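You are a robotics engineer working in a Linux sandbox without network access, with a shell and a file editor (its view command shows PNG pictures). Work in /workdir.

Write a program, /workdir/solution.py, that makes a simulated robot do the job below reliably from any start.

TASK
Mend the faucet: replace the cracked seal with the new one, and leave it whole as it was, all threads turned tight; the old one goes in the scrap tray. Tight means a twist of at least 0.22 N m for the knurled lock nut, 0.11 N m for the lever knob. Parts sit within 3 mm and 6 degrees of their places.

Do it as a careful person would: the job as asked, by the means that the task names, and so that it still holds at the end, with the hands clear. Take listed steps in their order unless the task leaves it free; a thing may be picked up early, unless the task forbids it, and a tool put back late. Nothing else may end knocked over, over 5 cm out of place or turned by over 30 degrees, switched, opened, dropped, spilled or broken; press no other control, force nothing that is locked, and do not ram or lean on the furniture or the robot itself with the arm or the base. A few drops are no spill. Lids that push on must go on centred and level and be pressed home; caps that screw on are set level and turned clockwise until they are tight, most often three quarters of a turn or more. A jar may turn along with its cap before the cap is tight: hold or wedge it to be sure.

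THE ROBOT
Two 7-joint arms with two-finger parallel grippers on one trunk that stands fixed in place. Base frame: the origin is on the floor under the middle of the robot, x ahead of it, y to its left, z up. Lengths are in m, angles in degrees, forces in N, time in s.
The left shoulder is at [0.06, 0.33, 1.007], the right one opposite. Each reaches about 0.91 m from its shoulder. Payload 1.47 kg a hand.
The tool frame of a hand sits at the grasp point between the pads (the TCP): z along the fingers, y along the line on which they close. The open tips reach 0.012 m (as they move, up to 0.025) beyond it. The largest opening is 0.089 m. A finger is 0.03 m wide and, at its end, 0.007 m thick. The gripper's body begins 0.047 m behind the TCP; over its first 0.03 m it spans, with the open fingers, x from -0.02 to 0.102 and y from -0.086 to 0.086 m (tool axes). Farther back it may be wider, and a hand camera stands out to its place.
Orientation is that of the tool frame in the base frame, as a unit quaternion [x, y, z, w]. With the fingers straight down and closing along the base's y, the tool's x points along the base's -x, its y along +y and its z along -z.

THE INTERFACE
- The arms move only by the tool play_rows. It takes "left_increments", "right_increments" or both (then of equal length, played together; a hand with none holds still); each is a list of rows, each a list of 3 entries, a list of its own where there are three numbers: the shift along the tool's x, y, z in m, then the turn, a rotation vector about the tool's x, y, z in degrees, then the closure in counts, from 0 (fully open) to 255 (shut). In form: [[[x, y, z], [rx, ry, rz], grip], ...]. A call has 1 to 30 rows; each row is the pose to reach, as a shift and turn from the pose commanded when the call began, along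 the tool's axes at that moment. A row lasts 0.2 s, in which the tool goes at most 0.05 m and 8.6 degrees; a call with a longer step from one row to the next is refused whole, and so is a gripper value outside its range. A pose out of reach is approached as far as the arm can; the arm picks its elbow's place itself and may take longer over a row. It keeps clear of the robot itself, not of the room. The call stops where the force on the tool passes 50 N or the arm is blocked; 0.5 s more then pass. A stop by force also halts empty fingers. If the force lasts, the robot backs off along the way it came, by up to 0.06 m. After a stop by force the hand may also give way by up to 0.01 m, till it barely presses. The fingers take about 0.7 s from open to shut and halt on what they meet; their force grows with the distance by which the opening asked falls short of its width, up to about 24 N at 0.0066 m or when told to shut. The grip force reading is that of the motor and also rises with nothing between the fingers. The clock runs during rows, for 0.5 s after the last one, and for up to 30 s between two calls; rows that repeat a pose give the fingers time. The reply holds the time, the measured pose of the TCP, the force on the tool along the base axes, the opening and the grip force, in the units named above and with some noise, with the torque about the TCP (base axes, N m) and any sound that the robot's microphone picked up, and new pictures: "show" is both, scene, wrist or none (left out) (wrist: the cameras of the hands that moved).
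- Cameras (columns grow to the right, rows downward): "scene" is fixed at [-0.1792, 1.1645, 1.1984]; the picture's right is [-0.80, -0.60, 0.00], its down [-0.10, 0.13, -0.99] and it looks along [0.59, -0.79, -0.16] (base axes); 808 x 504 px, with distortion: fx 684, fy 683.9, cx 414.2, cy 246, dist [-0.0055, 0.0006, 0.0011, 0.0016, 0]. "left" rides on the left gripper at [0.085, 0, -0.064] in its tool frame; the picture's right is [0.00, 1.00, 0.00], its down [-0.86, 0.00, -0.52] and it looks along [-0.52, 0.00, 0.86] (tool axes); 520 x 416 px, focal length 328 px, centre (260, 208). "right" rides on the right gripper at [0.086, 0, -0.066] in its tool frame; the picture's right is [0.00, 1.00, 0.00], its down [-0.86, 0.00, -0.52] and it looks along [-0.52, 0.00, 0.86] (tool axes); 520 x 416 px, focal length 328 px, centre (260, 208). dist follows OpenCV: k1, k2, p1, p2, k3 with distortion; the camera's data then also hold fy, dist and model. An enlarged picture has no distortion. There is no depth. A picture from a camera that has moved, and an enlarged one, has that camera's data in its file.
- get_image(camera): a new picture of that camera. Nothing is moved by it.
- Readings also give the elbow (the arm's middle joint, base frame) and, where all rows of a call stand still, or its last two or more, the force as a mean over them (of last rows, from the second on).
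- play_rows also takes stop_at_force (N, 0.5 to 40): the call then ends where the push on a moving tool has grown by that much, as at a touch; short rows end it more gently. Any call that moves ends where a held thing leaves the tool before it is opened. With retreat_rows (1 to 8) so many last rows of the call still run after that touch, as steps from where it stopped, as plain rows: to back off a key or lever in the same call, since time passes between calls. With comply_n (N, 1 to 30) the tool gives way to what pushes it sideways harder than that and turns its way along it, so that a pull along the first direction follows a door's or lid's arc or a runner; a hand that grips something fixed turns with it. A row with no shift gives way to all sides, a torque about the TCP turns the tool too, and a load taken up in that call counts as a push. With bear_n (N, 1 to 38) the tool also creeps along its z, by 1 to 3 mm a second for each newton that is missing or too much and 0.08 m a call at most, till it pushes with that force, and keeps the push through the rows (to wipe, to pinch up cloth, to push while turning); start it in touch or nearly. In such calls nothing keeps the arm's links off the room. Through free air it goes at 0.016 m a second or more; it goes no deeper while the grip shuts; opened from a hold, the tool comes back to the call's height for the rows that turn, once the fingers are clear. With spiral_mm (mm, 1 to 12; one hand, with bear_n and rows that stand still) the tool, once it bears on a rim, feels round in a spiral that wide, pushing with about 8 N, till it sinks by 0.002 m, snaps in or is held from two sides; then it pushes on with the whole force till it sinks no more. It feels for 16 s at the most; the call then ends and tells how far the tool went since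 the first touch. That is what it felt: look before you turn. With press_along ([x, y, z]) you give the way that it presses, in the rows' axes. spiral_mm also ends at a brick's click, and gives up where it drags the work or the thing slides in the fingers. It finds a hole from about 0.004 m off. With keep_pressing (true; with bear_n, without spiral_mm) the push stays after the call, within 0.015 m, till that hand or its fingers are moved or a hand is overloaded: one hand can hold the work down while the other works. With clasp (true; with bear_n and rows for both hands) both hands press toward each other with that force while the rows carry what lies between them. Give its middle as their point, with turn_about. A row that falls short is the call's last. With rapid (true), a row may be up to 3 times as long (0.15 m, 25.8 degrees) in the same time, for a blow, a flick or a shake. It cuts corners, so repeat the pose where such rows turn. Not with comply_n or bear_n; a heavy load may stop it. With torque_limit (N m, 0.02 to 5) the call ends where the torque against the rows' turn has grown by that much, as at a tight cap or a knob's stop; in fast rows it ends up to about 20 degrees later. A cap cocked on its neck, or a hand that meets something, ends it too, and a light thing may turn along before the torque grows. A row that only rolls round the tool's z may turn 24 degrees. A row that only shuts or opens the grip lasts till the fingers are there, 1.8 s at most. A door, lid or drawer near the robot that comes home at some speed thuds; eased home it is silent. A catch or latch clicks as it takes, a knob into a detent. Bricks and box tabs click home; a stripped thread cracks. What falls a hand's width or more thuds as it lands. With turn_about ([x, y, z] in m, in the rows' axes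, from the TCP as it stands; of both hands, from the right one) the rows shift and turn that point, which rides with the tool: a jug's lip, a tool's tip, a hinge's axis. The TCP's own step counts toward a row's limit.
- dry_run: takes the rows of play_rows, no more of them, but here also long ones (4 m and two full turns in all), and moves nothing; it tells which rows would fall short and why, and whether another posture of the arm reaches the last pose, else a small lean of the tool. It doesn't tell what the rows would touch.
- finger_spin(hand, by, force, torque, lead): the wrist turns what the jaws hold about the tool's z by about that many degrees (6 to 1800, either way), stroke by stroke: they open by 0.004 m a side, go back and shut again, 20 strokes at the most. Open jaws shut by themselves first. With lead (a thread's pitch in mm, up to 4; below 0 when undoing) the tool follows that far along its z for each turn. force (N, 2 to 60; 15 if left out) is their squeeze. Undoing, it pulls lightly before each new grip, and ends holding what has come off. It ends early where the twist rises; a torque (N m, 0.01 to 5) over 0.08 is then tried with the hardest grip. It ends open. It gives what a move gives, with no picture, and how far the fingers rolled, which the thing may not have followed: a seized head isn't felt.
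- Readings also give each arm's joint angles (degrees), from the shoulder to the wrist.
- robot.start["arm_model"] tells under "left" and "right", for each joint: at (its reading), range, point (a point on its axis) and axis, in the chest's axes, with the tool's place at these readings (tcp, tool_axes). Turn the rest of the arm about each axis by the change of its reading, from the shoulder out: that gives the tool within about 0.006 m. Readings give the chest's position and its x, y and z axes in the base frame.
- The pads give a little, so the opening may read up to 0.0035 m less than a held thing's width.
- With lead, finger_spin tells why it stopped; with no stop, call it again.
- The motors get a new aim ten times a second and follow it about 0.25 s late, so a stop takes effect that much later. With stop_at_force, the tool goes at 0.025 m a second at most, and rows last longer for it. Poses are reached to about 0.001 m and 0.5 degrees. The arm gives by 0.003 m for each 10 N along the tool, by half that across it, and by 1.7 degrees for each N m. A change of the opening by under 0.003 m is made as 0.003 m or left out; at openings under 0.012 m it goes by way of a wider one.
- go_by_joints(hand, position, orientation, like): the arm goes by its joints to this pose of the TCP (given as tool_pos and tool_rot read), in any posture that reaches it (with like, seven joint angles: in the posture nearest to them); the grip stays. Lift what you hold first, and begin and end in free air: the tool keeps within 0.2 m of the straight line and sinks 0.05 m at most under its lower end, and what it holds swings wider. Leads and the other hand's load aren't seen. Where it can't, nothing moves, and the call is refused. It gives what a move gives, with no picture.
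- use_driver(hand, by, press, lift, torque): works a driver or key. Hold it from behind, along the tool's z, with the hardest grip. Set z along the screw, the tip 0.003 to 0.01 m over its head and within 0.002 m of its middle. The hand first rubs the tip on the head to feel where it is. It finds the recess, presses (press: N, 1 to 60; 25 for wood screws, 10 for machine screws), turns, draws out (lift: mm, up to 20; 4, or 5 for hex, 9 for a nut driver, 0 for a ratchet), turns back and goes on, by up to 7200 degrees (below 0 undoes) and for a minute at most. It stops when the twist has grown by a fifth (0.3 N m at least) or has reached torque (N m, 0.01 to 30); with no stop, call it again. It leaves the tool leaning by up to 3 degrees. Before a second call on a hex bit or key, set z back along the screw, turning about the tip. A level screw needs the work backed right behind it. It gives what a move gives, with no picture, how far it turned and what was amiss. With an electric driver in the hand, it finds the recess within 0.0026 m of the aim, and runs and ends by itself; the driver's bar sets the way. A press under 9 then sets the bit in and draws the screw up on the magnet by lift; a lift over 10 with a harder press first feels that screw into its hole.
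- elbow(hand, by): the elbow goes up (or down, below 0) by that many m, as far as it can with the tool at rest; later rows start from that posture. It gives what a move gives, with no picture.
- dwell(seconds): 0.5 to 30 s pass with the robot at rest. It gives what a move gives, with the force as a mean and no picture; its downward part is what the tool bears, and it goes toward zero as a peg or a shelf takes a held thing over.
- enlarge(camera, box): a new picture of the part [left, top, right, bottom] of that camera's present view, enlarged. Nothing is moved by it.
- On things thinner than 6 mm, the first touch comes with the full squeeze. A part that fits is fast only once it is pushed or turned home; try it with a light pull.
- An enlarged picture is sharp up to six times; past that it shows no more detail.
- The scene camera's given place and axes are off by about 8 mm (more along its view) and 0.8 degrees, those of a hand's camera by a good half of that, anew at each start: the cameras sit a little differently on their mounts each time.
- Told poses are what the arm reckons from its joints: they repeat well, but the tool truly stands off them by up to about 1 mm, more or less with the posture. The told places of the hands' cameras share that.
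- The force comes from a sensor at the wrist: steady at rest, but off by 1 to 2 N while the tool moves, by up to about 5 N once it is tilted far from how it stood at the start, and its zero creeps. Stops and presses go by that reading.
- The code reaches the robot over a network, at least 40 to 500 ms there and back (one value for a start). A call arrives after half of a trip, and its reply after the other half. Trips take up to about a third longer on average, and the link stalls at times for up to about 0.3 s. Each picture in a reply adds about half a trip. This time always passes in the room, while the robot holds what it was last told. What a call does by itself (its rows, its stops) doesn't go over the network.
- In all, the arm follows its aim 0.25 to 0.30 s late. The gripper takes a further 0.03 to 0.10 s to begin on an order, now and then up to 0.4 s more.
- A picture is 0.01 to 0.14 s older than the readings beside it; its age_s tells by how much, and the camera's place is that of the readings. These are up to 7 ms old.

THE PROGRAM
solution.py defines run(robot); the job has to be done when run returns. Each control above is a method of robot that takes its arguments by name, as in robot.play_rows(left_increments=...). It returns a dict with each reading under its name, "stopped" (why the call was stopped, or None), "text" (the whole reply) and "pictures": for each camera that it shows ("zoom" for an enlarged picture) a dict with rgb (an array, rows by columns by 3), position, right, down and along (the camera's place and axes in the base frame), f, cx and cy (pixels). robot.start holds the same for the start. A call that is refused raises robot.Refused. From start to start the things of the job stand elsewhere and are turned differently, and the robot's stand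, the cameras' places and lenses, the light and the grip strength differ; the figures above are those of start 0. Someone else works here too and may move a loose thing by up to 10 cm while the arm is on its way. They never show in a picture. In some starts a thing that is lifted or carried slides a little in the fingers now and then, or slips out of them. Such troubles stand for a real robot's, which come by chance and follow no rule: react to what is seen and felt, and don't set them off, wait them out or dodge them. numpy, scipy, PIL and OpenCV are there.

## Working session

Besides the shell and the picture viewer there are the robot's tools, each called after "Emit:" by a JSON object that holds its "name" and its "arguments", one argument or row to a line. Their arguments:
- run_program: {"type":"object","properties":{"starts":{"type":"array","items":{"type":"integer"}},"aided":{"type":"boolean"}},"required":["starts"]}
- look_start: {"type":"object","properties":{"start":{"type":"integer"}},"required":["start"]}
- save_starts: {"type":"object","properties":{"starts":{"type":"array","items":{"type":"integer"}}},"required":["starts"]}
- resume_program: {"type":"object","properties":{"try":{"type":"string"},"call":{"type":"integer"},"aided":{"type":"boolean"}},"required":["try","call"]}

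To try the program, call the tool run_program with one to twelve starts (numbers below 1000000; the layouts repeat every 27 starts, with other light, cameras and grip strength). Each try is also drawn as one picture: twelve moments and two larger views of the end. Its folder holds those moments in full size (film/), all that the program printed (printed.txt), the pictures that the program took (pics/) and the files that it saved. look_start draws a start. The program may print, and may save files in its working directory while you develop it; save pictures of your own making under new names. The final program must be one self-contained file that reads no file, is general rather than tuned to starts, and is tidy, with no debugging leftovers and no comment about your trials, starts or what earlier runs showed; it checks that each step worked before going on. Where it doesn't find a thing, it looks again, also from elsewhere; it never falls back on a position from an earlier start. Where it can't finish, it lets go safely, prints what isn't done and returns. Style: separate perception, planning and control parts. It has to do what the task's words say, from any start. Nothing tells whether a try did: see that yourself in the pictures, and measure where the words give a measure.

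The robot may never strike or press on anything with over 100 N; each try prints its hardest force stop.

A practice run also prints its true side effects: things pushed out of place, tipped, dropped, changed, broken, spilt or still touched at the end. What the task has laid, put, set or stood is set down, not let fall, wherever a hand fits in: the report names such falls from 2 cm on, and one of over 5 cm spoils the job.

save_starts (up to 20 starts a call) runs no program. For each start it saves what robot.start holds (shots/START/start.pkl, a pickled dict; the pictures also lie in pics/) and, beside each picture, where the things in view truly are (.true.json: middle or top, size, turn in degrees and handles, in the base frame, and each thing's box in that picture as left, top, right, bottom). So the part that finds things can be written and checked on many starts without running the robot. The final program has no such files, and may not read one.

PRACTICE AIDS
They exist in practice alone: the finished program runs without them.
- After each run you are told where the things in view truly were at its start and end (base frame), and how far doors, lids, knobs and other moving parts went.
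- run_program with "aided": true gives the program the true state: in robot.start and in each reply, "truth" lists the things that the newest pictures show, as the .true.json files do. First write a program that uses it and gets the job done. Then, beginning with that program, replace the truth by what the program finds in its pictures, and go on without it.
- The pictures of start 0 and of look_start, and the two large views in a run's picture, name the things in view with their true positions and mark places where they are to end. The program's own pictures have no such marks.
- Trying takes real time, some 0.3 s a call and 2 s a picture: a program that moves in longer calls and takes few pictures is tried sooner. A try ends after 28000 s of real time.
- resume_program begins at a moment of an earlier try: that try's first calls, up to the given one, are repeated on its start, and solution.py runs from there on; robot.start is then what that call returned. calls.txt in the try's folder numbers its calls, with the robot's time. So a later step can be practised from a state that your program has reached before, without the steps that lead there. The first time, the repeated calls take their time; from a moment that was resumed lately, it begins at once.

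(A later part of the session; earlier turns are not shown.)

```bash
cd /workdir/dev; cat src/c_perception.py
```

```text
# =============================================================================
# Perception
# =============================================================================

def camera_pose(picture):
    axes = np.array([picture["right"], picture["down"], picture["along"]], float).T
    return Pose(picture["position"], Rotation.from_matrix(axes).as_matrix())


class View:
    """One picture with its camera's pose, the pose and opening of the hand, and the table's tint in that camera."""

    def __init__(self, picture, pose, tool=None, opening=FULL_OPENING, wood=None):
        self.pose, self.tool, self.opening, self.wood = pose, tool, opening, wood
        self.focal = np.array([picture["f"], picture.get("fy", picture["f"])], float)
        self.centre = np.array([picture["cx"], picture["cy"]], float) - 0.5
        rgb = np.asarray(picture["rgb"])
        if picture.get("dist") is not None:
            matrix = np.array([[self.focal[0], 0, self.centre[0]], [0, self.focal[1], self.centre[1]], [0, 0, 1]])
            rgb = cv2.undistort(rgb, matrix, np.array(picture["dist"], float))
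        self.rgb = rgb.astype(np.float32)
        self.size = np.array(rgb.shape[1::-1])
        self.tensors = {}

    def project(self, points):
        local = self.pose.to_local(points)
        return self.centre + self.focal * local[..., :2] / np.maximum(local[..., 2:], 1e-3)

    def ray(self, pixel):
        return unit(self.pose.axes @ np.r_[(np.asarray(pixel) - self.centre) / self.focal, 1])

    def on_level(self, pixel, z):
        ray = self.ray(pixel)
        return self.pose.origin + ray * (z - self.pose.origin[2]) / ray[2]

    def scale(self, point):
        """Pixels per m at the point."""
        return self.focal[0] / max(self.pose.to_local(point)[2], 0.02)

    def shows(self, points, border=2):
        pixels = self.project(points)
        return np.all((pixels >= border) & (pixels < self.size - 1 - border), axis=-1)


class HandCamera:
    """A hand's camera: where it is told to sit on the tool, and where it has been found to sit."""

    def __init__(self, picture, tool):
        self.told_mount = tool.inverse() * camera_pose(picture)
        self.mount = self.told_mount
        self.lens = View(picture, Pose())
        self.wood = None

    def view(self, picture, opening):
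        tool = camera_pose(picture) * self.told_mount.inverse()
        return View(picture, tool * self.mount, tool, opening, self.wood)

    def box_around(self, tool, point, radius):
        """The part of the picture that shows a ball around the point, or None if that is most of it."""
        local = (tool * self.mount).to_local(point)
        size = self.lens.size
        half = max(self.lens.scale(local) * radius / unit(local)[2], size[1] / 12) * size / size[1]
        if half[1] > 0.45 * size[1]:
            return None
        middle = np.clip(self.lens.project(local), half, size - half)
        return [int(v) for v in np.round(np.r_[middle - half, middle + half])]

    def tool_for(self, point, distance, yaw, tilt):
        """The tool pose from which the camera looks right at the point."""
        axes = tool_axes(yaw, tilt)
        return Pose(point - axes @ self.mount.to_world([0, 0, distance]), axes)


def speckle_map(view):
    """High where the picture is finely speckled in all directions, as the stone slab is."""
    grey = cv2.GaussianBlur(view.rgb.mean(2), (0, 0), 0.7)
    fine = np.sqrt(np.maximum(cv2.cornerMinEigenVal(grey, 3, 3), 0))
    coarse = cv2.GaussianBlur(grey, (0, 0), 3)
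    edges = np.hypot(cv2.Sobel(coarse, -1, 1, 0), cv2.Sobel(coarse, -1, 0, 1)) / 8
    low = ndimage.percentile_filter((fine - 0.85 * edges)[::2, ::2], 15, size=8)
    return cv2.GaussianBlur(cv2.resize(low, tuple(int(v) for v in view.size)), (0, 0), 6)


def slab_pixel(view):
    """The middle of the speckled slab in the picture, or None."""
    speckle = speckle_map(view)
    if speckle.max() < 0.8:
        return None
    rows, columns = np.nonzero(speckle > 0.4 * speckle.max())
    pixels, peak = np.c_[columns, rows], np.unravel_index(speckle.argmax(), speckle.shape)[::-1]
    return pixels[np.linalg.norm(pixels - peak, axis=1) < 110].mean(0)


def meeting_point(origins, rays):
    """The point nearest to all rays, and its largest distance from one."""
    across = np.eye(3) - np.einsum("ni,nj->nij", rays, rays)
    point = np.linalg.lstsq(across.sum(0), np.einsum("nij,nj->i", across, origins), rcond=None)[0]
    return point, np.linalg.norm(np.einsum("nij,nj->ni", across, point - origins), axis=1).max()


def redness(rgb):
    red, green, blue = np.moveaxis(rgb, -1, 0)
    return np.minimum(2 * (red - green), red + blue - 2 * green) / (red + green + blue + 40)


def red_dot_pixel(view, guess, reach):
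    """Where the knob's red dot is in the picture, within `reach` of the guess, or None."""
    scale = view.scale(guess)
    radius = 0.0062 * scale
    shrink = max(1.0, radius / 6)
    red = cv2.resize(redness(cv2.GaussianBlur(view.rgb, (0, 0), 0.5 + shrink / 2)), None, fx=1 / shrink, fy=1 / shrink)
    radius /= shrink
    half = int(2.3 * radius) + 1
    distance = np.hypot(*np.mgrid[-half:half + 1, -half:half + 1])
    core = (distance < 0.75 * radius).astype(np.float32)
    around = cv2.dilate(cv2.blur(red, (3, 3)), ((distance > 1.8 * radius) & (distance < 2.3 * radius)).astype(np.uint8))
    score = cv2.filter2D(red, -1, core / core.sum()) - np.maximum(around, 0)
    pixels = (np.stack(np.mgrid[:red.shape[0], :red.shape[1]][::-1], -1) + 0.5) * shrink - 0.5
    score[np.linalg.norm(pixels - view.project(guess), axis=-1) > reach * scale] = -1
    best = np.unravel_index(score.argmax(), score.shape)
    trace('dot score', score[best])
    return pixels[best] if score[best] > 0.03 else None


def edge_tensor(view, blur):
    """Products of the colour picture's slopes, scaled so that an edge gives about its relative contrast."""
    blur = round(2 ** (round(2 * np.log2(blur)) / 2), 2)
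    if blur not in view.tensors:
        smooth = cv2.GaussianBlur(view.rgb, (0, 0), blur)
        level = cv2.GaussianBlur(view.rgb.mean(2), (0, 0), 3 + 2 * blur) + 30
        gain = (2.5 * (blur + 0.7) / 8 / level)[..., None]
        dx, dy = cv2.Sobel(smooth, -1, 1, 0) * gain, cv2.Sobel(smooth, -1, 0, 1) * gain
        view.tensors[blur] = np.dstack([(dx * dx).mean(2), (dx * dy).mean(2), (dy * dy).mean(2)])
    return view.tensors[blur]


def sample(image, pixels):
    flat = pixels.reshape(-1, 2).astype(np.float32)
    padded = np.vstack([flat, np.zeros((-len(flat) % 1024, 2), np.float32)]).reshape(-1, 1024, 2)
    values = cv2.remap(image, padded, None, cv2.INTER_LINEAR)
    return values.reshape(-1, *image.shape[2:])[:len(flat)].reshape(*pixels.shape[:-1], *image.shape[2:])


def inside_fingers(points, opening):
    """Whether points of the tool frame lie in a finger."""
    outward, back = np.abs(points[..., 1]) - opening / 2, tip_reach(opening) - points[..., 2]
    return (np.abs(points[..., 0]) < PAD_HALF_WIDTH + 0.001) & (back > -0.001) & (outward > -0.0005) \
        & (outward < 0.01 + 0.5 * back)


def hidden(view, points, bodies=()):
    """Whether the fingers or the bodies, given as (shape, pose), hide each point from the camera."""
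    steps = np.r_[np.arange(0.0005, 0.01, 0.0005), np.arange(0.01, 0.16, 0.0015)]
    rays = points[:, None] + unit(view.pose.origin - points)[:, None] * steps[:, None]
    blocked = np.zeros(rays.shape[:2], bool)
    for shape, pose in bodies:
        blocked |= shape.contains(pose.to_local(rays))
    covered = blocked.any(1)
    if view.tool is not None:
        depths = np.arange(0.03, 0.125, 0.002)
        near = view.pose.origin + unit(points - view.pose.origin)[:, None] * depths[:, None]
        ahead = depths < np.linalg.norm(points - view.pose.origin, axis=1)[:, None]
        covered |= (inside_fingers(view.tool.to_local(near), view.opening) & ahead).any(1)
    return covered | ~view.shows(points, 3)


def edge_support(view, points, directions, pose, twists, blur, contrast):
    """For each twist of the pose, how well the picture's edges lie on the given ones (0 to 1)."""
    tensor, scores = edge_tensor(view, blur), []
    for chunk in np.array_split(twists, 1 + len(twists) * len(points) // 400000):
        axes = Rotation.from_rotvec(chunk[:, 3:], degrees=True).as_matrix() @ pose.axes
        world = points @ axes.transpose(0, 2, 1) + (pose.origin + chunk[:, :3])[:, None]
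        pixels = view.project(world)
        u, v = np.moveaxis(unit(view.project(world + 1e-4 * directions @ axes.transpose(0, 2, 1)) - pixels), -1, 0)
        xx, xy, yy = np.moveaxis(sample(tensor, pixels), -1, 0)
        along = np.maximum(xx * u * u + 2 * xy * u * v + yy * v * v, 0)
        across = np.maximum(xx + yy - along, 0)
        scores.append(((np.sqrt(across) - np.sqrt(along)) / (np.sqrt(xx + yy) + contrast)).mean(1))
    return np.concatenate(scores)


@dataclass
class Fit:
    pose: Pose
    score: float


def slide(vector):
    return np.r_[vector, 0, 0, 0]


def swivel(vector, about=(0, 0, 0)):
    """A turn by the rotation vector about a point that is given relative to the pose's origin."""
    return np.r_[np.cross(about, np.radians(vector)), vector]


def level_slides(reach):
    return [slide([reach, 0, 0]), slide([0, reach, 0])]


def fit_shape(view, shape, guess, freedoms, bodies=(), contrast=0.12, budget=6000, trials=4, accept=None, costs=None):
    """Moves the shape from the guess, by up to each of the twists `freedoms`, until its edges lie on the picture's.

    `costs` are taken off the score for the full use of each freedom; `accept` can turn down a pose.
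    """
    def scores_of(shares, blur):
        support = edge_support(view, points, directions, guess, shares @ freedoms, max(1, blur), contrast)
        return support if costs is None else support - np.abs(shares) @ costs

    def visible(pose):
        points, directions = shape.edges(pose.to_local(view.pose.origin))
        seen = ~hidden(view, pose.to_world(points), [(shape, pose), *bodies])
        return points[seen], directions[seen]

    points, directions = visible(guess)
    if len(points) < 10:
        return Fit(guess, 0.0)
    freedoms, home = np.array(freedoms, float), view.project(guess.to_world(points))
    travel = np.array([np.percentile(np.linalg.norm(view.project(guess.nudged(twist / 50).to_world(points)) - home, axis=1), 90)
                       for twist in freedoms]) * 50 + 1e-6
    pitch = 1.5
    while np.prod(2 * np.ceil(travel / pitch) + 1) > budget:
        pitch *= 1.15
    counts = np.ceil(travel / pitch).astype(int)
    grid = np.stack(np.meshgrid(*[np.arange(-n, n + 1) / n for n in counts], indexing="ij"), -1)
    shares = grid.reshape(-1, len(counts))
    scores = scores_of(shares, 0.55 * pitch)
    peaks = np.flatnonzero(ndimage.maximum_filter(scores.reshape(grid.shape[:-1]), 3).ravel() == scores)
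    around = np.stack(np.meshgrid(*[[0, -1, 1]] * len(counts)), -1).reshape(-1, len(counts))
    best = Fit(guess, 0.0)
    for peak in peaks[np.argsort(-scores[peaks])][:trials]:
        share, step = shares[peak], pitch * 0.7
        points, directions = visible(guess.nudged(share @ freedoms))
        if len(points) < 10:
            continue
        while step > 0.06:
            for _ in range(6):
                tried = np.clip(share + around * step / travel, -1.15, 1.15)
                support = scores_of(tried, 0.8 * step)
                share = tried[support.argmax()]
                if support.argmax() == 0:
                    break
            step /= 2
        pose = guess.nudged(share @ freedoms)
        if support.max() > best.score and (accept is None or accept(pose)):
            best = Fit(pose, float(support.max()))
    return best


def sight_dot(view, guess, reach):
    """The exact pixel of the middle of the knob's red dot, or None."""
    pixel = red_dot_pixel(view, guess, reach)
    if pixel is None:
        return None
    rough = view.pose.origin + view.ray(pixel) * np.linalg.norm(guess - view.pose.origin)
    freedoms = [slide(0.003 * view.pose.axes[:, 0]), slide(0.003 * view.pose.axes[:, 1]),
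                slide(0.1 * (rough - view.pose.origin))]
    fit = fit_shape(view, DOT, Pose(rough), freedoms)
    trace('dot fit', fit.score, np.linalg.norm(fit.pose.origin - view.pose.origin) / np.linalg.norm(guess - view.pose.origin))
    return view.project(fit.pose.origin) if fit.score > 0.3 else None


def calibrate(camera, sightings, dot, height=None):
    """Finds the camera's true mount and the dot's place from (view, pixel) pairs. Returns the dot and the misfit."""
    def misses(values):
        mount, point = camera.told_mount.nudged(values[:6]), values[6:]
        errors = []
        for view, pixel in sightings:
            local = (view.tool * mount).to_local(point)
            errors.append((local[:2] - local[2] * (pixel - view.centre) / view.focal) / (0.003 * local[2]))
        errors += [values[:3] / 0.005, values[3:6] / 0.5, [0.0 if height is None else (point[2] - height) / 0.0001]]
        return np.concatenate(errors)

    result = least_squares(misses, np.r_[np.zeros(6), dot], x_scale=[1e-3] * 3 + [1] * 3 + [1e-3] * 3, loss="soft_l1")
    camera.mount = camera.told_mount.nudged(result.x[:6])
    trace('mount', result.x[:3] * 1000, result.x[3:6], 'dot', result.x[6:], 'res', result.fun[:-7].round(1))
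    return result.x[6:], float(np.median(np.abs(result.fun[:-7])))


def tints(rgb):
    """Warmth, greenness and brightness on a log scale; shadows hardly change the first two."""
    red, green, blue = np.moveaxis(np.log(rgb + 8), -1, 0)
    return np.stack([red - blue, 2 * green - red - blue, green], -1)


def circle(pose, radius, height, count=48):
    return pose.to_world(radius * heading(np.arange(count) * 360 / count) + UP * height)


def table_tint(view, foot):
    points = np.vstack([circle(Pose(foot), radius, 0) for radius in np.arange(0.1, 0.2, 0.01)])
    return np.median(tints(sample(view.rgb, view.project(points[~hidden(view, points)]))), axis=0) * [1, 1, 0]


def has_colour(view, part, pose, bodies=()):
    """Whether the picture has the part's colour where the part would show it; glare on metal passes too."""
    points = circle(pose, *part.swatch)
    points = points[~hidden(view, points, bodies)]
    around = circle(pose, part.shape.radius + 0.012, 0)
    around = around[~hidden(view, around, [(part.shape, pose)])]
    if len(points) < 8 or len(around) < 4:
        return False
    rgb = sample(view.rgb, view.project(points))
    if np.median(rgb.max(1)) > 243 and not part.rubber:
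        return True
    colour = np.median(tints(rgb), axis=0) - view.wood
    colour[2] -= np.median(tints(sample(view.rgb, view.project(around)))[:, 2])
    view.colour = colour
    return all(low <= value <= high for value, (low, high) in zip(colour, part.colour))


def bare_wood(view, points):
    """Whether the picture shows plain table at each of these points of the table's plane."""
    if "wood" not in view.tensors:
        tint = tints(cv2.GaussianBlur(view.rgb, (0, 0), 1.2)) - view.wood
        tensor = edge_tensor(view, 1.4)
        plain = (tint[..., 0] > -0.16) & (tint[..., 0] < 0.27) & (np.abs(tint[..., 1]) < 0.11) \
            & (tensor[..., 0] + tensor[..., 2] < 0.4 ** 2)
        view.tensors["wood"] = plain.astype(np.float32)
    return sample(view.tensors["wood"], view.project(points)) > 0.5


class TableMap:
    """Where the table has been seen bare, on a grid around the faucet."""

    CELL, HALF = 0.004, 130

    def __init__(self, foot):
        self.foot = foot
        steps = np.arange(-self.HALF, self.HALF + 1) * self.CELL
        self.points = foot + np.stack(np.meshgrid(steps, steps, [0.0], indexing="ij"), -1)[:, :, 0]
        self.bare = np.zeros(self.points.shape[:2], bool)
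        self.room = np.zeros(self.bare.shape)

    def _update(self):
        cluttered = ndimage.label(~self.bare)[0]
        specks = np.bincount(cluttered.ravel())[cluttered] <= 4
        self.room = ndimage.distance_transform_edt(self.bare | specks) * self.CELL

    def add(self, view):
        self.bare |= bare_wood(view, self.points)
        self._update()

    def revise(self, view, spot, radius, bodies):
        near = np.linalg.norm(self.points - spot, axis=-1) < radius
        points = self.points[near]
        self.bare[near] = np.where(hidden(view, points, bodies), self.bare[near], bare_wood(view, points))
        self._update()

    def changes(self, view, explained):
        """The middles of the thickest spots where the table was bare and is not in this picture, unless `explained`."""
        odd = (self.room > self.CELL) & view.shows(self.points, 3) & ~bare_wood(view, self.points)
        odd[odd] = ~(hidden(view, self.points[odd]) | explained(self.points[odd]))
        depth = ndimage.distance_transform_edt(ndimage.binary_fill_holes(ndimage.binary_closing(odd))) * self.CELL
        spots, count = ndimage.label(depth > 0.007)
        peaks = ndimage.maximum_position(ndimage.gaussian_filter(depth, 1), spots, range(1, count + 1)) if count else []
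        return [self.points[peak] for peak in sorted(peaks, key=lambda peak: -depth[peak])[:4]]

    def room_at(self, points):
        """How far the bare table reaches around each point."""
        cells = np.round((np.asarray(points) - self.foot)[..., :2] / self.CELL).astype(int) + self.HALF
        return self.room[tuple(np.moveaxis(np.clip(cells, 0, 2 * self.HALF), -1, 0))]


def fit_yaw(view, shape, guess, reach, bodies=()):
    return fit_shape(view, shape, guess, [swivel(UP * reach)], bodies)


def find_tray(view, table_z):
    """The tray's pose if the picture shows all of it, else None."""
    tint = tints(cv2.GaussianBlur(view.rgb, (0, 0), 1.0)) - view.wood
    red = ((tint[..., 1] < -0.22) & (tint[..., 0] > -0.1)).astype(np.uint8)
    red = cv2.morphologyEx(red, cv2.MORPH_OPEN, np.ones((3, 3), np.uint8))
    best = Fit(None, 0.2)
    for contour in cv2.findContours(red, cv2.RETR_EXTERNAL, cv2.CHAIN_APPROX_SIMPLE)[0]:
        corners = np.array([view.on_level(pixel, table_z + TRAY_RIM) for pixel in cv2.convexHull(contour)[:, 0]])
        (x, y), sides, yaw = cv2.minAreaRect((corners[:, :2] * 1000).astype(np.float32))
        if 80 < min(sides) and max(sides) < 150:
            fit = fit_shape(view, TRAY, upright([x / 1000, y / 1000, table_z], yaw), [*level_slides(0.015), swivel(UP * 8)])
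            trace('tray', sides, fit.pose, fit.score)
            best = max(best, fit, key=lambda found: found.score)
    return best.pose


def fit_lying(view, part, guess, reach, possible=None):
    """Fits the part where it lies within `reach` of the guess; `possible` can rule out places."""
    def accept(pose):
        return (possible is None or possible(pose.origin)) and has_colour(view, part, pose)

    if part.sides and part is not LEVER:
        return max((fit_shape(view, part.shape, upright(guess.origin, yaw), [*level_slides(reach), swivel(UP * 18)],
                              trials=2, accept=accept) for yaw in range(0, 360, 30)), key=lambda fit: fit.score)
    wide = reach > 0.03
    fit = fit_shape(view, LEVER_HUB if part is LEVER else part.shape, guess, level_slides(reach),
                    budget=25000 if wide else 6000, trials=10 if wide else 4, accept=accept)
    if part is LEVER and fit.score:
        fit = fit_yaw(view, HANDLE, fit.pose, 180)
        fit = fit_shape(view, part.shape, fit.pose, [*level_slides(0.002), swivel(UP * 3)])
    return fit


def find_lying(view, part, guess, reach, possible=None, least=0.22):
    """The pose in which the part lies within `reach` of the guess, or None."""
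    fit = fit_lying(view, part, guess, reach, possible)
    trace('lying', part.name, fit.pose, fit.score, getattr(view, 'colour', None))
    return fit.pose if fit.score > least else None


def recognise(view, part, guess, reach, possible):
    """The form of the part, upright or fallen, that fits the picture best near the guess, and its fit."""
    fits = {form: fit_lying(view, form, guess, reach, possible) for form in (part, *FALLEN.get(part, ()))}
    trace('forms', part.name, guess, [round(fit.score, 2) for fit in fits.values()], max(fits.values(), key=lambda f: f.score).pose)
    return max(fits.items(), key=lambda item: item[1].score)


def fit_held(view, shape, held, reach, swing, pivot=None, bodies=()):
    """Fits a held thing, which can slide between the pads and swing about their axis; poses are in the tool frame."""
    guess, across = view.tool * held, view.tool.axes[:, 1]
    ray = unit(guess.origin - view.pose.origin)
    about = UP * 0 if pivot is None else view.tool.to_world(pivot) - guess.origin
    freedoms = [slide(reach * ray), slide(reach * unit(np.cross(across, ray))), swivel(swing * across, about),
                slide(0.0006 * across)]
    cost = min(0.06, 10 * reach)
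    fit = fit_shape(view, shape, guess, freedoms, bodies, costs=[cost, cost, 0.02, 0])
    return Fit(view.tool.inverse() * fit.pose, fit.score)
```

```bash
cd /workdir/dev; cat src/d_planning.py src/e_control.py
```

```text
# =============================================================================
# Planning
# =============================================================================

class Chain:
    """Kinematics of one arm, for many poses at once."""

    def __init__(self, model, chest):
        self.rest = np.array(model["at"], float)
        self.limits = np.array(model["range"], float)
        self.points = chest.to_world(model["point"])
        self.directions = unit(model["axis"]) @ chest.axes.T
        self.tcp = chest.to_world(model["tcp"])
        self.axes = chest.axes @ Rotation.from_matrix(np.array(model["tool_axes"]).T).as_matrix()
        self.shoulder = self.points[0]
        self.sense = np.sign(self.directions[0, 2])

    def forward(self, joints):
        rotation, shift = np.tile(np.eye(3), (len(joints), 1, 1)), np.zeros((len(joints), 3))
        points, directions = [], []
        for i in range(7):
            point, direction = rotation @ self.points[i] + shift, rotation @ self.directions[i]
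            step = Rotation.from_rotvec(direction * (joints[:, [i]] - self.rest[i]), degrees=True).as_matrix()
            rotation, shift = step @ rotation, np.einsum("nij,nj->ni", step, shift - point) + point
            points.append(point)
            directions.append(direction)
        return rotation @ self.tcp + shift, rotation @ self.axes, np.stack(points, 1), np.stack(directions, 1)

    def outward(self, point):
        """Azimuth of a point as seen from the shoulder."""
        return azimuth(point - self.shoulder)

    def unwound(self, pose):
        """The pose's angles, with the yaw counted the way the wrist can turn to it."""
        angles, outward = tool_angles(pose.axes), self.outward(pose.origin)
        angles[0] = outward + wrap(angles[0] - outward)
        return angles

    def line(self, begin, end, shares):
        """Poses on the straight way from one pose to another."""
        first, last = self.unwound(begin), self.unwound(end)
        return [Pose(begin.origin + share * (end.origin - begin.origin), tool_axes(*(first + share * (last - first))))
                for share in shares]

    def solve(self, poses):
        """Elbow-up joint angles for each pose, and how many degrees each keeps from trouble (below 0: no use)."""
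        origins, axes = np.array([p.origin for p in poses]), np.array([p.axes for p in poses])
        joints = np.array([[self.sense * self.outward(p.origin), 30, 0, 80, 0, 70,
                            self.sense * (self.outward(p.origin) - self.unwound(p)[0])] for p in poses])
        weights = np.array([1, 1, 0.02, 1, 1, 1, 1])
        for _ in range(40):
            tcp, now, points, directions = self.forward(joints)
            error = np.c_[origins - tcp, 0.3 * Rotation.from_matrix(axes @ now.transpose(0, 2, 1)).as_rotvec()]
            jacobian = np.concatenate([np.cross(directions, tcp[:, None] - points), 0.3 * directions], 2)
            jacobian = jacobian.transpose(0, 2, 1) * weights
            pull = np.linalg.solve(jacobian @ jacobian.transpose(0, 2, 1) + 2e-4 * np.eye(6), error[..., None])
            step = np.degrees(np.einsum("nji,nj->ni", jacobian, pull[..., 0])) * weights
            joints += step * np.minimum(1, 20 / (np.abs(step).max(1, keepdims=True) + 1e-9))
        margin = np.minimum(joints - self.limits[:, 0], self.limits[:, 1] - joints).min(1) - 15
        margin = np.min([margin, joints[:, 5] - 20, joints[:, 3] - 29], axis=0)
        return joints, np.where(np.linalg.norm(error, axis=1) < 5e-4, margin, -99.0)


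@dataclass
class Bench:
    """What is known of the work place. `foot` is the point of the table under the faucet's post."""
    foot: np.ndarray
    table: TableMap
    yaw: float = 0.0
    lever_yaw: float = 0.0
    spout_yaw: float = 0.0
    peg: np.ndarray = None
    tray: Pose = None
    places: dict = field(default_factory=dict)

    def on_post(self, height, yaw=0.0):
        return upright(self.foot + UP * height, yaw)

    def is_at_post(self, point):
        return span(point, self.foot) < 0.035

    def is_in_tray(self, point):
        return self.tray is not None and np.abs(self.tray.to_local(point)[:2]).max() < 0.05

    def seat(self, part):
        return self.on_post(part.seat, {LEVER: self.lever_yaw, SPOUT: self.spout_yaw}.get(part, 0.0))

    def blocks(self, skip=None):
        """What the hand has to keep off: rows of x, y, yaw, half length, half width, rounding and top."""
        faucet = upright(self.foot, self.yaw)
        boxes = [(faucet, 0, 0, 0.075, 0.055, 0, SLAB_TOP), (faucet, 0, 0, 0, 0, 0.019, POST_TOP),
                 (faucet, 0.052, 0, 0.017, 0.078, 0, 0.036), (faucet, -0.052, 0, 0.017, 0.078, 0, 0.036)]
        if self.peg is not None and skip != "peg":
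            peg = upright(self.peg, self.yaw)
            boxes += [(peg, 0, 0, 0.035, 0.035, 0, PEG_FOOT), (peg, 0, 0, 0, 0, 0.019, PEG_TOP)]
        if self.tray is not None and skip != "tray":
            boxes += [(self.tray * upright([0, 0, 0], side), 0.053, 0, 0, 0.053, 0.003, TRAY_RIM) for side in range(0, 360, 90)]
        for part, pose in self.places.items():
            if part is not skip:
                boxes.append((pose, 0, 0, 0, 0, part.shape.radius, part.shape.height))
                if part.handle:
                    boxes.append((pose, 0.05 * part.handle, 0, 0.033, 0.009, 0, 0.023))
                if part is SPOUT:
                    boxes += [(pose, d, 0, 0.01, 0, 0.012, tube_point(d)[2] + 0.015) for d in np.arange(0.04, 0.19, 0.028)]
        return np.array([[*pose.to_world([x, y, 0])[:2], pose.yaw, length, width, rounding, pose.origin[2] + top]
                         for pose, x, y, length, width, rounding, top in boxes])

    def covers(self, points, eye):
        """Whether something known stands on each point, or between it and the eye."""
        rays = points[:, None] + unit(eye - points)[:, None] * np.arange(0, 0.24, 0.008)[:, None]
        return clearance(np.pad(rays, ((0, 0), (0, 0), (0, 1))), self.blocks()) < 0.003


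def clearance(balls, blocks):
    """For each set of balls (x, y, z, radius), the least distance from the blocks."""
    offset = balls[..., None, :2] - blocks[:, :2]
    along = heading(blocks[:, 2])
    local = np.stack([(offset * along[:, :2]).sum(-1), offset[..., 1] * along[:, 0] - offset[..., 0] * along[:, 1]], -1)
    beside = np.linalg.norm(np.maximum(np.abs(local) - blocks[:, 3:5], 0), axis=-1) - blocks[:, 5]
    above = balls[..., None, 2] - blocks[:, 6]
    distance = np.hypot(np.maximum(beside, 0), np.maximum(above, 0)) + np.minimum(np.maximum(beside, above), 0)
    return (distance - balls[..., None, 3]).min((-1, -2))


def finger_balls(opening):
    tip = tip_reach(opening)
    return np.array([(x, side * (opening / 2 + out), tip - back, radius) for side in (-1, 1) for x in (-0.011, 0, 0.011)
                     for back, out, radius in ((0.004, 0.004, 0.004), (0.012, 0.005, 0.005), (0.024, 0.007, 0.007),
                                               (0.038, 0.008, 0.009), (0.054, 0.013, 0.011))])


def body_balls(opening):
    balls = [(0, side * (0.052 + opening / 4), -0.066, 0.013) for side in (-1, 1)]
    balls += [(0, y, -0.067, 0.02) for y in (-0.035, 0, 0.035)]
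    balls += [(x, y, -0.071, 0.02) for x in (0.05, 0.084) for y in (-0.012, 0.012)]
    balls += [(-0.045, y, z, 0.014) for y in (-0.008, 0.008) for z in (-0.091, -0.108)]
    balls += [(-0.005, y, -0.11, 0.042) for y in (-0.02, 0.02)]
    return np.array(balls + [(0, 0, z, 0.052) for z in (-0.16, -0.2, -0.25)])


def part_balls(part):
    """Balls around a part, in its own frame."""
    balls = [(0, 0, part.shape.height / 2, part.shape.radius + 0.002)]
    if part.handle:
        balls += [(x * part.handle, 0, 0.012, 0.014) for x in (0.035, 0.055, 0.073)]
    if part is SPOUT:
        balls += [(*tube_point(d), 0.014) for d in np.arange(0.04, 0.18, 0.025)] + [(0.18, 0, 0.08, 0.022)]
    return np.array(balls)


def placed(balls, poses):
    return np.array([np.c_[pose.to_world(balls[:, :3]), balls[:, 3]] for pose in poses])


def grip_pose(part, origin, yaw, tilt=0.0, lift=None):
    """The tool pose in which the pads hold a level part from its sides, their lowest corner `lift` over its underside."""
    axes, slope = tool_axes(yaw, tilt), np.tan(np.radians(max(tilt, 1e-3)))
    behind = np.clip(0.002 * (1 / slope - slope), -0.012, PAD_HALF_WIDTH)
    corner = origin + UP * (part.grab if lift is None else lift) - behind * heading(yaw)
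    return Pose(corner - axes @ [-PAD_HALF_WIDTH, 0, tip_reach(part.width)], axes)


SPOUT_HELD = tool_pose(tube_point(0.070), 180, 26).inverse()
STEEP, SWEEP_TILT, TIPPING_TILT = 65, 55, 62


@dataclass
class Hold:
    """A part in the jaws: its pose in the tool frame, and how the picture showed it when it was taken."""
    part: Part
    pose: Pose
    width: float
    seen: Fit = None

    def tool_at(self, pose):
        return pose * self.pose.inverse()


class Planner:
    """Chooses poses and ways for one arm."""

    def __init__(self, chain, camera, bench):
        self.chain, self.camera, self.bench = chain, camera, bench

    def gaps(self, poses, opening, skip=None, hold=None):
        """How far the hand, and what it holds, stays from the things on the bench in each pose."""
        blocks, body = self.bench.blocks(skip), placed(body_balls(opening), poses)
        gaps = np.min([clearance(placed(finger_balls(opening), poses), blocks), clearance(body, blocks) - 0.004,
                       (body[..., 2] - body[..., 3]).min(1) - self.bench.foot[2]], axis=0)
        if hold is not None:
            gaps = np.minimum(gaps, clearance(placed(part_balls(hold.part), [p * hold.pose for p in poses]), blocks))
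        return gaps

    def choose(self, poses, costs, gaps=None, rises=(0.0, 0.08), wanted=0.02):
        """The index of the best pose that the arm reaches, also when raised by each of the rises; or None."""
        costs = np.array(costs, float) + [abs(wrap(p.yaw - self.chain.outward(p.origin))) / 150 for p in poses]
        if gaps is not None:
            costs += np.where(gaps > 0.001, 4 * np.maximum(0, 1 - gaps / wanted) ** 2, np.inf)
        order = [i for i in np.argsort(costs) if np.isfinite(costs[i])]
        for first in range(0, len(order), 80):
            batch = order[first:first + 80]
            joints, margins = self.chain.solve([poses[i].shifted(UP * rise) for i in batch for rise in rises])
            margins = margins.reshape(len(batch), -1).min(1)
            folded = joints[:, 1].reshape(len(batch), -1).min(1) < 4
            total = np.where(margins > 0, costs[batch] + np.maximum(0, 1 - margins / 12) + 0.7 * folded, np.inf)
            if np.isfinite(total.min()):
                return batch[total.argmin()]
        return None

    def _overhang(self, poses):
        """A cost for each pose in which the camera or the hand's back hangs low over what is not known to be bare."""
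        points = np.array([p.to_world([[0.1, 0, -0.05], [-0.055, 0, -0.1], [-0.05, 0, -0.18]]) for p in poses])
        low = np.interp(points[..., 2] - self.bench.foot[2], (0.03, 0.06, 0.1, 0.11), (3, 0.5, 0.5, 0))
        return (low * (self.bench.table.room_at(points) == 0)).sum(1)

    def _yaws(self, point, step=15):
        return self.chain.outward(point) + np.arange(-135, 136, step)

    def viewpoint(self, point, distance, slanted=False):
        """A pose from which the camera looks down on the point from about that far, straight or slanted."""
        tilts = (0, 8, 60, 45) if slanted else (31, 45, 15, 60)
        options = [(self.camera.tool_for(point, distance + more, yaw, tilt), 1.2 * rank + 15 * more)
                   for yaw in self._yaws(point, 30) for rank, tilt in enumerate(tilts) for more in (0, 0.04, 0.08, 0.14)]
        poses, costs = zip(*options)
        best = self.choose(poses, costs + self._overhang(poses), self.gaps(poses, FULL_OPENING) - 0.015, rises=(0.0,))
        return None if best is None else poses[best]

    def grasp(self, part, pose, opening, blocked=()):
        """The tool pose in which to take a lying part: plain and upright if it can be, unlike the blocked ones; or None."""
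        yaws = pose.yaw + np.array(part.sides) if part.sides else self._yaws(pose.origin)
        options = [(grip_pose(part, pose.origin, yaw, tilt), (2 + tilt / 8) * (tilt > 0) + 3 * bool(part.sides and i))
                   for i, yaw in enumerate(yaws) for tilt in (0, 8, 16, 25, 35, 45, 55, STEEP)]
        poses, costs = zip(*options)
        likeness = [sum(max(0, np.trace(p.axes.T @ other.axes) - 2) for other in blocked) for p in poses]
        best = self.choose(poses, costs + self._overhang(poses) + 10 * np.array(likeness), self.gaps(poses, opening, part),
                           wanted=0.012)
        return None if best is None else poses[best]

    def parking(self, hold, keep_off=()):
        """A level pose on a bare place of the table for the held part, from where it can be taken upright."""
        bench, part = self.bench, hold.part
        spots = bench.table.points[::4, ::4].reshape(-1, 3)
        reach = np.linalg.norm((spots - self.chain.shoulder)[:, :2], axis=1)
        spots = spots[(bench.table.room_at(spots) > part.shape.radius + 0.012) & (reach > 0.42) & (reach < 0.66)]
        balls = part_balls(part)
        around = clearance(placed(balls[:1], [Pose(spot) for spot in spots]) * [1, 1, 0, 1], bench.blocks(part))
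        costs = 3 * np.maximum(0, 1 - around / 0.05) + 3 * np.maximum(0, 1 - bench.table.room_at(spots) / 0.07) \
            + 6 * np.linalg.norm(spots - bench.foot, axis=1) + [sum(span(s, p) < 0.05 for p in keep_off) * 9 for s in spots]
        options = [(pose, costs[i]) for i in np.argsort(costs)[:100] for angle in range(-105, 106, 15)
                   for pose in [upright(spots[i], self.chain.outward(spots[i]) + angle)]
                   if np.all(bench.table.room_at(pose.to_world(balls[:, :3])) > balls[:, 3] + 0.008)]
        if not options:
            return None
        poses, costs = zip(*options)
        tools, later = [hold.tool_at(pose) for pose in poses], [grip_pose(part, pose.origin, pose.yaw) for pose in poses]
        gaps = np.min([self.gaps(tools, hold.width + 0.02, part), self.gaps(later, part.width + 0.02, part),
                       clearance(placed(balls, poses) * [1, 1, 0, 1], bench.blocks(part)) - 0.01], axis=0)
        best = self.choose(tools, costs + self._overhang(tools), gaps, wanted=0.025)
        return None if best is None else poses[best]

    def peg_sweep(self, hold):
        """Where the tilted hand begins and ends a sweep that draws the held part's low side over the peg; or None."""
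        part, top = hold.part, self.bench.peg + UP * (PEG_TOP + hold.part.hook)
        pivot, length = hold.pose.to_world([0, 0, part.shape.height / 2]), 0.085 if part.handle else part.shape.radius
        sweeps = [[tool_pose(top + ahead * heading(yaw), yaw, SWEEP_TILT) * Pose(-pivot)
                   for ahead in (0.034 + 0.6 * length, 0.006 - length)] for yaw in self._yaws(top, 10)]
        gaps = np.minimum(*[self.gaps(poses, hold.width, "peg") for poses in zip(*sweeps)])
        ends = self.chain.solve([end for _, end in sweeps])[1]
        best = self.choose([begin for begin, _ in sweeps], np.where(ends > 0, 0, np.inf), gaps)
        return None if best is None else sweeps[best]

    def peg_pose(self):
        """How the spout is to sit on its peg: in the arm's reach, and out of the way."""
        bench = self.bench
        poses = [upright(bench.peg + UP * PEG_FOOT, bench.spout_yaw + angle) for angle in range(-90, 91, 10)]
        tools = [pose * SPOUT_HELD.inverse() for pose in poses]
        tubes = placed(part_balls(SPOUT)[2:], poses)
        loose = np.array([[*pose.origin[:2], 0, 0, 0, 0.09, 9] for pose in bench.places.values()
                          if not bench.is_at_post(pose.origin)] + [[*bench.foot[:2], 0, 0, 0, 0.1, 9]])
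        costs = [abs(wrap(pose.yaw - bench.spout_yaw)) / 45 for pose in poses] + 60 * np.maximum(0, -clearance(tubes, loose))
        gaps = np.minimum(self.gaps(tools, 0.04, SPOUT), clearance(tubes, bench.blocks(SPOUT)))
        best = self.choose(tools, costs, gaps, rises=(0.0, 0.2))
        return None if best is None else poses[best]

    def steep_yaw(self):
        """The side from which the steeply tilted hand gets at the seal's seat."""
        seat = self.bench.seat(OLD_SEAL).origin
        yaws = self._yaws(seat, 10)
        poses = [grip_pose(OLD_SEAL, seat, yaw, STEEP) for yaw in yaws]
        costs = [abs(abs(yaw - self.chain.outward(seat)) - 60) / 20 - 0.3 * np.sign(self.chain.outward(seat) - yaw)
                 * self.chain.sense for yaw in yaws]
        gaps = clearance(placed(body_balls(0.06)[-5:], poses), self.bench.blocks(OLD_SEAL))
        best = self.choose(poses, costs, gaps, rises=(0.0, 0.08, 0.17))
        return None if best is None else yaws[best]

    def over_tray(self, hold):
        """The tool pose in which the held seal lies on the middle of the tray's floor."""
        middle, level = self.bench.tray.origin + UP * (TRAY_FLOOR + 0.006), tool_angles(hold.pose.axes.T)[1]
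        options = [(Pose(middle - tool_axes(yaw, tilt) @ hold.pose.origin, tool_axes(yaw, tilt)), abs(tilt - level) / 15)
                   for yaw in self._yaws(middle, 10) for tilt in (5, 15, 25, 33, 40, 46)]
        poses, costs = zip(*options)
        best = self.choose(poses, costs + self._overhang(poses), self.gaps(poses, 0.056, "tray"))
        return None if best is None else poses[best]

    def route(self, begin, end, opening, hold=None):
        """Poses by way of which the hand goes up, across and down, as low as the things on the bench allow."""
        low = max(begin.origin[2], end.origin[2], self.bench.foot[2] + 0.09)
        best, widest = None, -np.inf
        for pull, steepest in ((0.0, 90), (0.06, 90), (0.12, 90), (0.0, 30), (0.0, 0), (0.08, 0)):
            for z in np.arange(low, max(low, self.bench.foot[2] + 0.31) + 0.001, 0.015):
                corners = [Pose(at_height(pose.origin - pull * heading(self.chain.outward(pose.origin)), z),
                                tool_axes(*np.minimum(tool_angles(pose.axes), (180, steepest, 90)))) for pose in (begin, end)]
                way = self.chain.line(*corners, np.linspace(0, 1, 19))
                ramps = [self.chain.line(pose, corner, (0.35, 0.7)) for pose, corner in zip((begin, end), corners)]
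                gap = self.gaps(way + (sum(ramps, []) if pull or steepest < 90 else []), opening, hold and hold.part, hold).min()
                if gap > widest + 0.003 and self.chain.solve(way[::3])[1].min() > -3:
                    best, widest = corners, gap
                    if gap > 0.015:
                        return [*best, end]
            if widest > 0.004:
                break
        return None if best is None or widest < -0.002 else [*best, end]


# =============================================================================
# Control
# =============================================================================

class Arm:
    """One arm. It keeps track of the commanded pose, so that goals can be given in the base frame."""

    MAX_ROWS = 30

    def __init__(self, robot, side):
        self.robot, self.side = robot, side
        start = robot.start
        chest = Pose(start["chest position"], np.array(start["chest axes"]).T)
        self.chain = Chain(start["arm_model"][side], chest)
        self.grip, self.lost_at = 0, None
        self._read(start)
        self._resync()
        self.camera = HandCamera(start["pictures"][side], self.pose)

    def _read(self, reply):
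        def get(name):
            return reply[f"{self.side}_{name}"]
        self.pose = Pose(get("tool_pos"), Rotation.from_quat(get("tool_rot")).as_matrix())
        self.force, self.torque = np.array(get("force")), np.array(get("torque"))
        self.width, self.squeeze = get("gripper_width"), get("finger_force")
        self.joints = np.array(get("joint angles"))
        self.stop_reason = reply["stopped"] or ""
        if "left the tool" in self.stop_reason:
            self.lost_at = self.pose
        return reply

    def _resync(self):
        self.aim, self.doubt = self.pose, 1.0

    def _blend(self, distance):
        """Corrects the tracked command by the reading; `doubt` is its variance in units of the reading's."""
        self.doubt += 0.02 + (distance / 0.1) ** 2
        gain = self.doubt / (self.doubt + 1)
        miss = np.r_[self.pose.origin - self.aim.origin,
                     Rotation.from_matrix(self.pose.axes @ self.aim.axes.T).as_rotvec(degrees=True)]
        if np.linalg.norm(miss[:3]) > 0.002 or np.linalg.norm(miss[3:]) > 1.5:
            self._resync()
        else:
            self.aim, self.doubt = self.aim.nudged(gain * miss), gain

    def play(self, path, free=False, **options):
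        """Plays poses as rows. Returns whether the move was stopped. `free`: the hand touches nothing."""
        for first in range(0, len(path), self.MAX_ROWS):
            chunk, home = path[first:first + self.MAX_ROWS], self.aim.inverse()
            rows = [[step.origin.tolist(), Rotation.from_matrix(step.axes).as_rotvec(degrees=True).tolist(), self.grip]
                    for step in (home * pose for pose in chunk)]
            self._read(self.robot.play_rows(**{f"{self.side}_increments": rows}, **options))
            if self.stop_reason:
                self._resync()
                return True
            distance, self.aim = np.linalg.norm(rows[-1][0]), chunk[-1]
            if free:
                self._blend(distance)
        return False

    def _rows_needed(self, goal, step, turn_step):
        angles = np.abs(self.chain.unwound(goal) - self.chain.unwound(self.aim))
        return max(np.linalg.norm(goal.origin - self.aim.origin) / step, np.linalg.norm(angles) / turn_step, 1)

    def move(self, goal, step=0.04):
        """Goes to the goal through free air, starting and ending gently."""
        for _ in range(8):
            if self._rows_needed(goal, 3e-4, 0.25) <= 1:
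                return
            count = int(np.ceil(1.5 * self._rows_needed(goal, step, 8))) + 1
            part = min(1.0, 0.97 * self.MAX_ROWS / count) if count > self.MAX_ROWS else 1.0
            count = min(count, self.MAX_ROWS)
            ramp = np.arange(1, count + 1) / count
            stopped = self.play(self.chain.line(self.aim, goal, part * ramp ** 2 * (3 - 2 * ramp)), free=True)
            if stopped and "left the tool" not in self.stop_reason:
                raise Failure(f"the arm was stopped on its way ({self.stop_reason})")
        if self._rows_needed(goal, 0.003, 2) > 1:
            raise Failure("the arm does not reach its goal")

    def feel(self, goal, force, step=0.002):
        """Goes slowly toward the goal until the push grows by `force`. Returns whether it was stopped."""
        count = int(np.ceil(self._rows_needed(goal, step, 3)))
        return self.play(self.chain.line(self.aim, goal, np.arange(1, count + 1) / count), stop_at_force=force)

    def feel_along(self, shift, force, step=0.002):
        return self.feel(self.aim.shifted(np.array(shift, float)), force, step)

    def slide_to(self, origin):
        """Goes straight to the place without turning."""
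        count = int(span(origin, self.aim.origin) / 0.03) + 3
        self.play([self.aim.shifted((origin - self.aim.origin) * i / count) for i in range(1, count + 1)], free=True)

    def rise_to(self, z):
        if self.aim.origin[2] < z - 0.002:
            self.move(Pose(at_height(self.aim.origin, z), self.aim.axes))

    def roll(self, angle, rise=0.0, step=15, **options):
        """Rolls about the tool's z (clockwise from above when it points down) while it rises."""
        count = int(np.ceil(abs(angle) / step))
        return self.play([Pose(self.aim.origin + UP * rise * i / count, self.aim.axes @ turn("z", angle * i / count))
                          for i in range(1, count + 1)], **options)

    def jaws(self, opening):
        self.grip = int(np.clip(round(255 * (1 - opening / FULL_OPENING)), 0, 255))
        self.play([self.aim] * 2)

    def rest(self, seconds=0.5):
        self._read(self.robot.dwell(seconds=seconds))

    def swing_to(self, goal):
        """Goes to the goal by its joints, ending in the elbow-up posture."""
        joints, _ = self.chain.solve([goal])
        self._read(self.robot.go_by_joints(hand=self.side, position=goal.origin.tolist(), like=joints[0].tolist(),
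                                           orientation=Rotation.from_matrix(goal.axes).as_quat().tolist()))
        self._resync()

    def lift_elbow(self):
        """Brings back the elbow-up posture where the arm has drifted from it."""
        if abs(self.joints[2]) > 40:
            before = self.joints
            self._read(self.robot.elbow(hand=self.side, by=0.3))
            trace('elbow', before, self.joints, (self.pose.origin - self.aim.origin) * 1000)
            self._blend(0.05)

    def spin(self, angle, lead, torque):
        """Screws on what the jaws hold. Returns how far the fingers rolled."""
        reply = self._read(self.robot.finger_spin(hand=self.side, by=angle, lead=lead * 1000, torque=torque))
        self._resync()
        return abs(reply["fingers rolled"])

    def look(self):
        return self.camera.view(self.robot.get_image(camera=self.side)["pictures"][self.side], self.width)

    def look_at(self, point, radius):
        """An enlarged picture of what lies within `radius` of the point."""
        box = self.camera.box_around(self.pose, point, radius)
        if box is None:
            return self.look()
        return self.camera.view(self.robot.enlarge(camera=self.side, box=box)["pictures"]["zoom"], self.width)
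```

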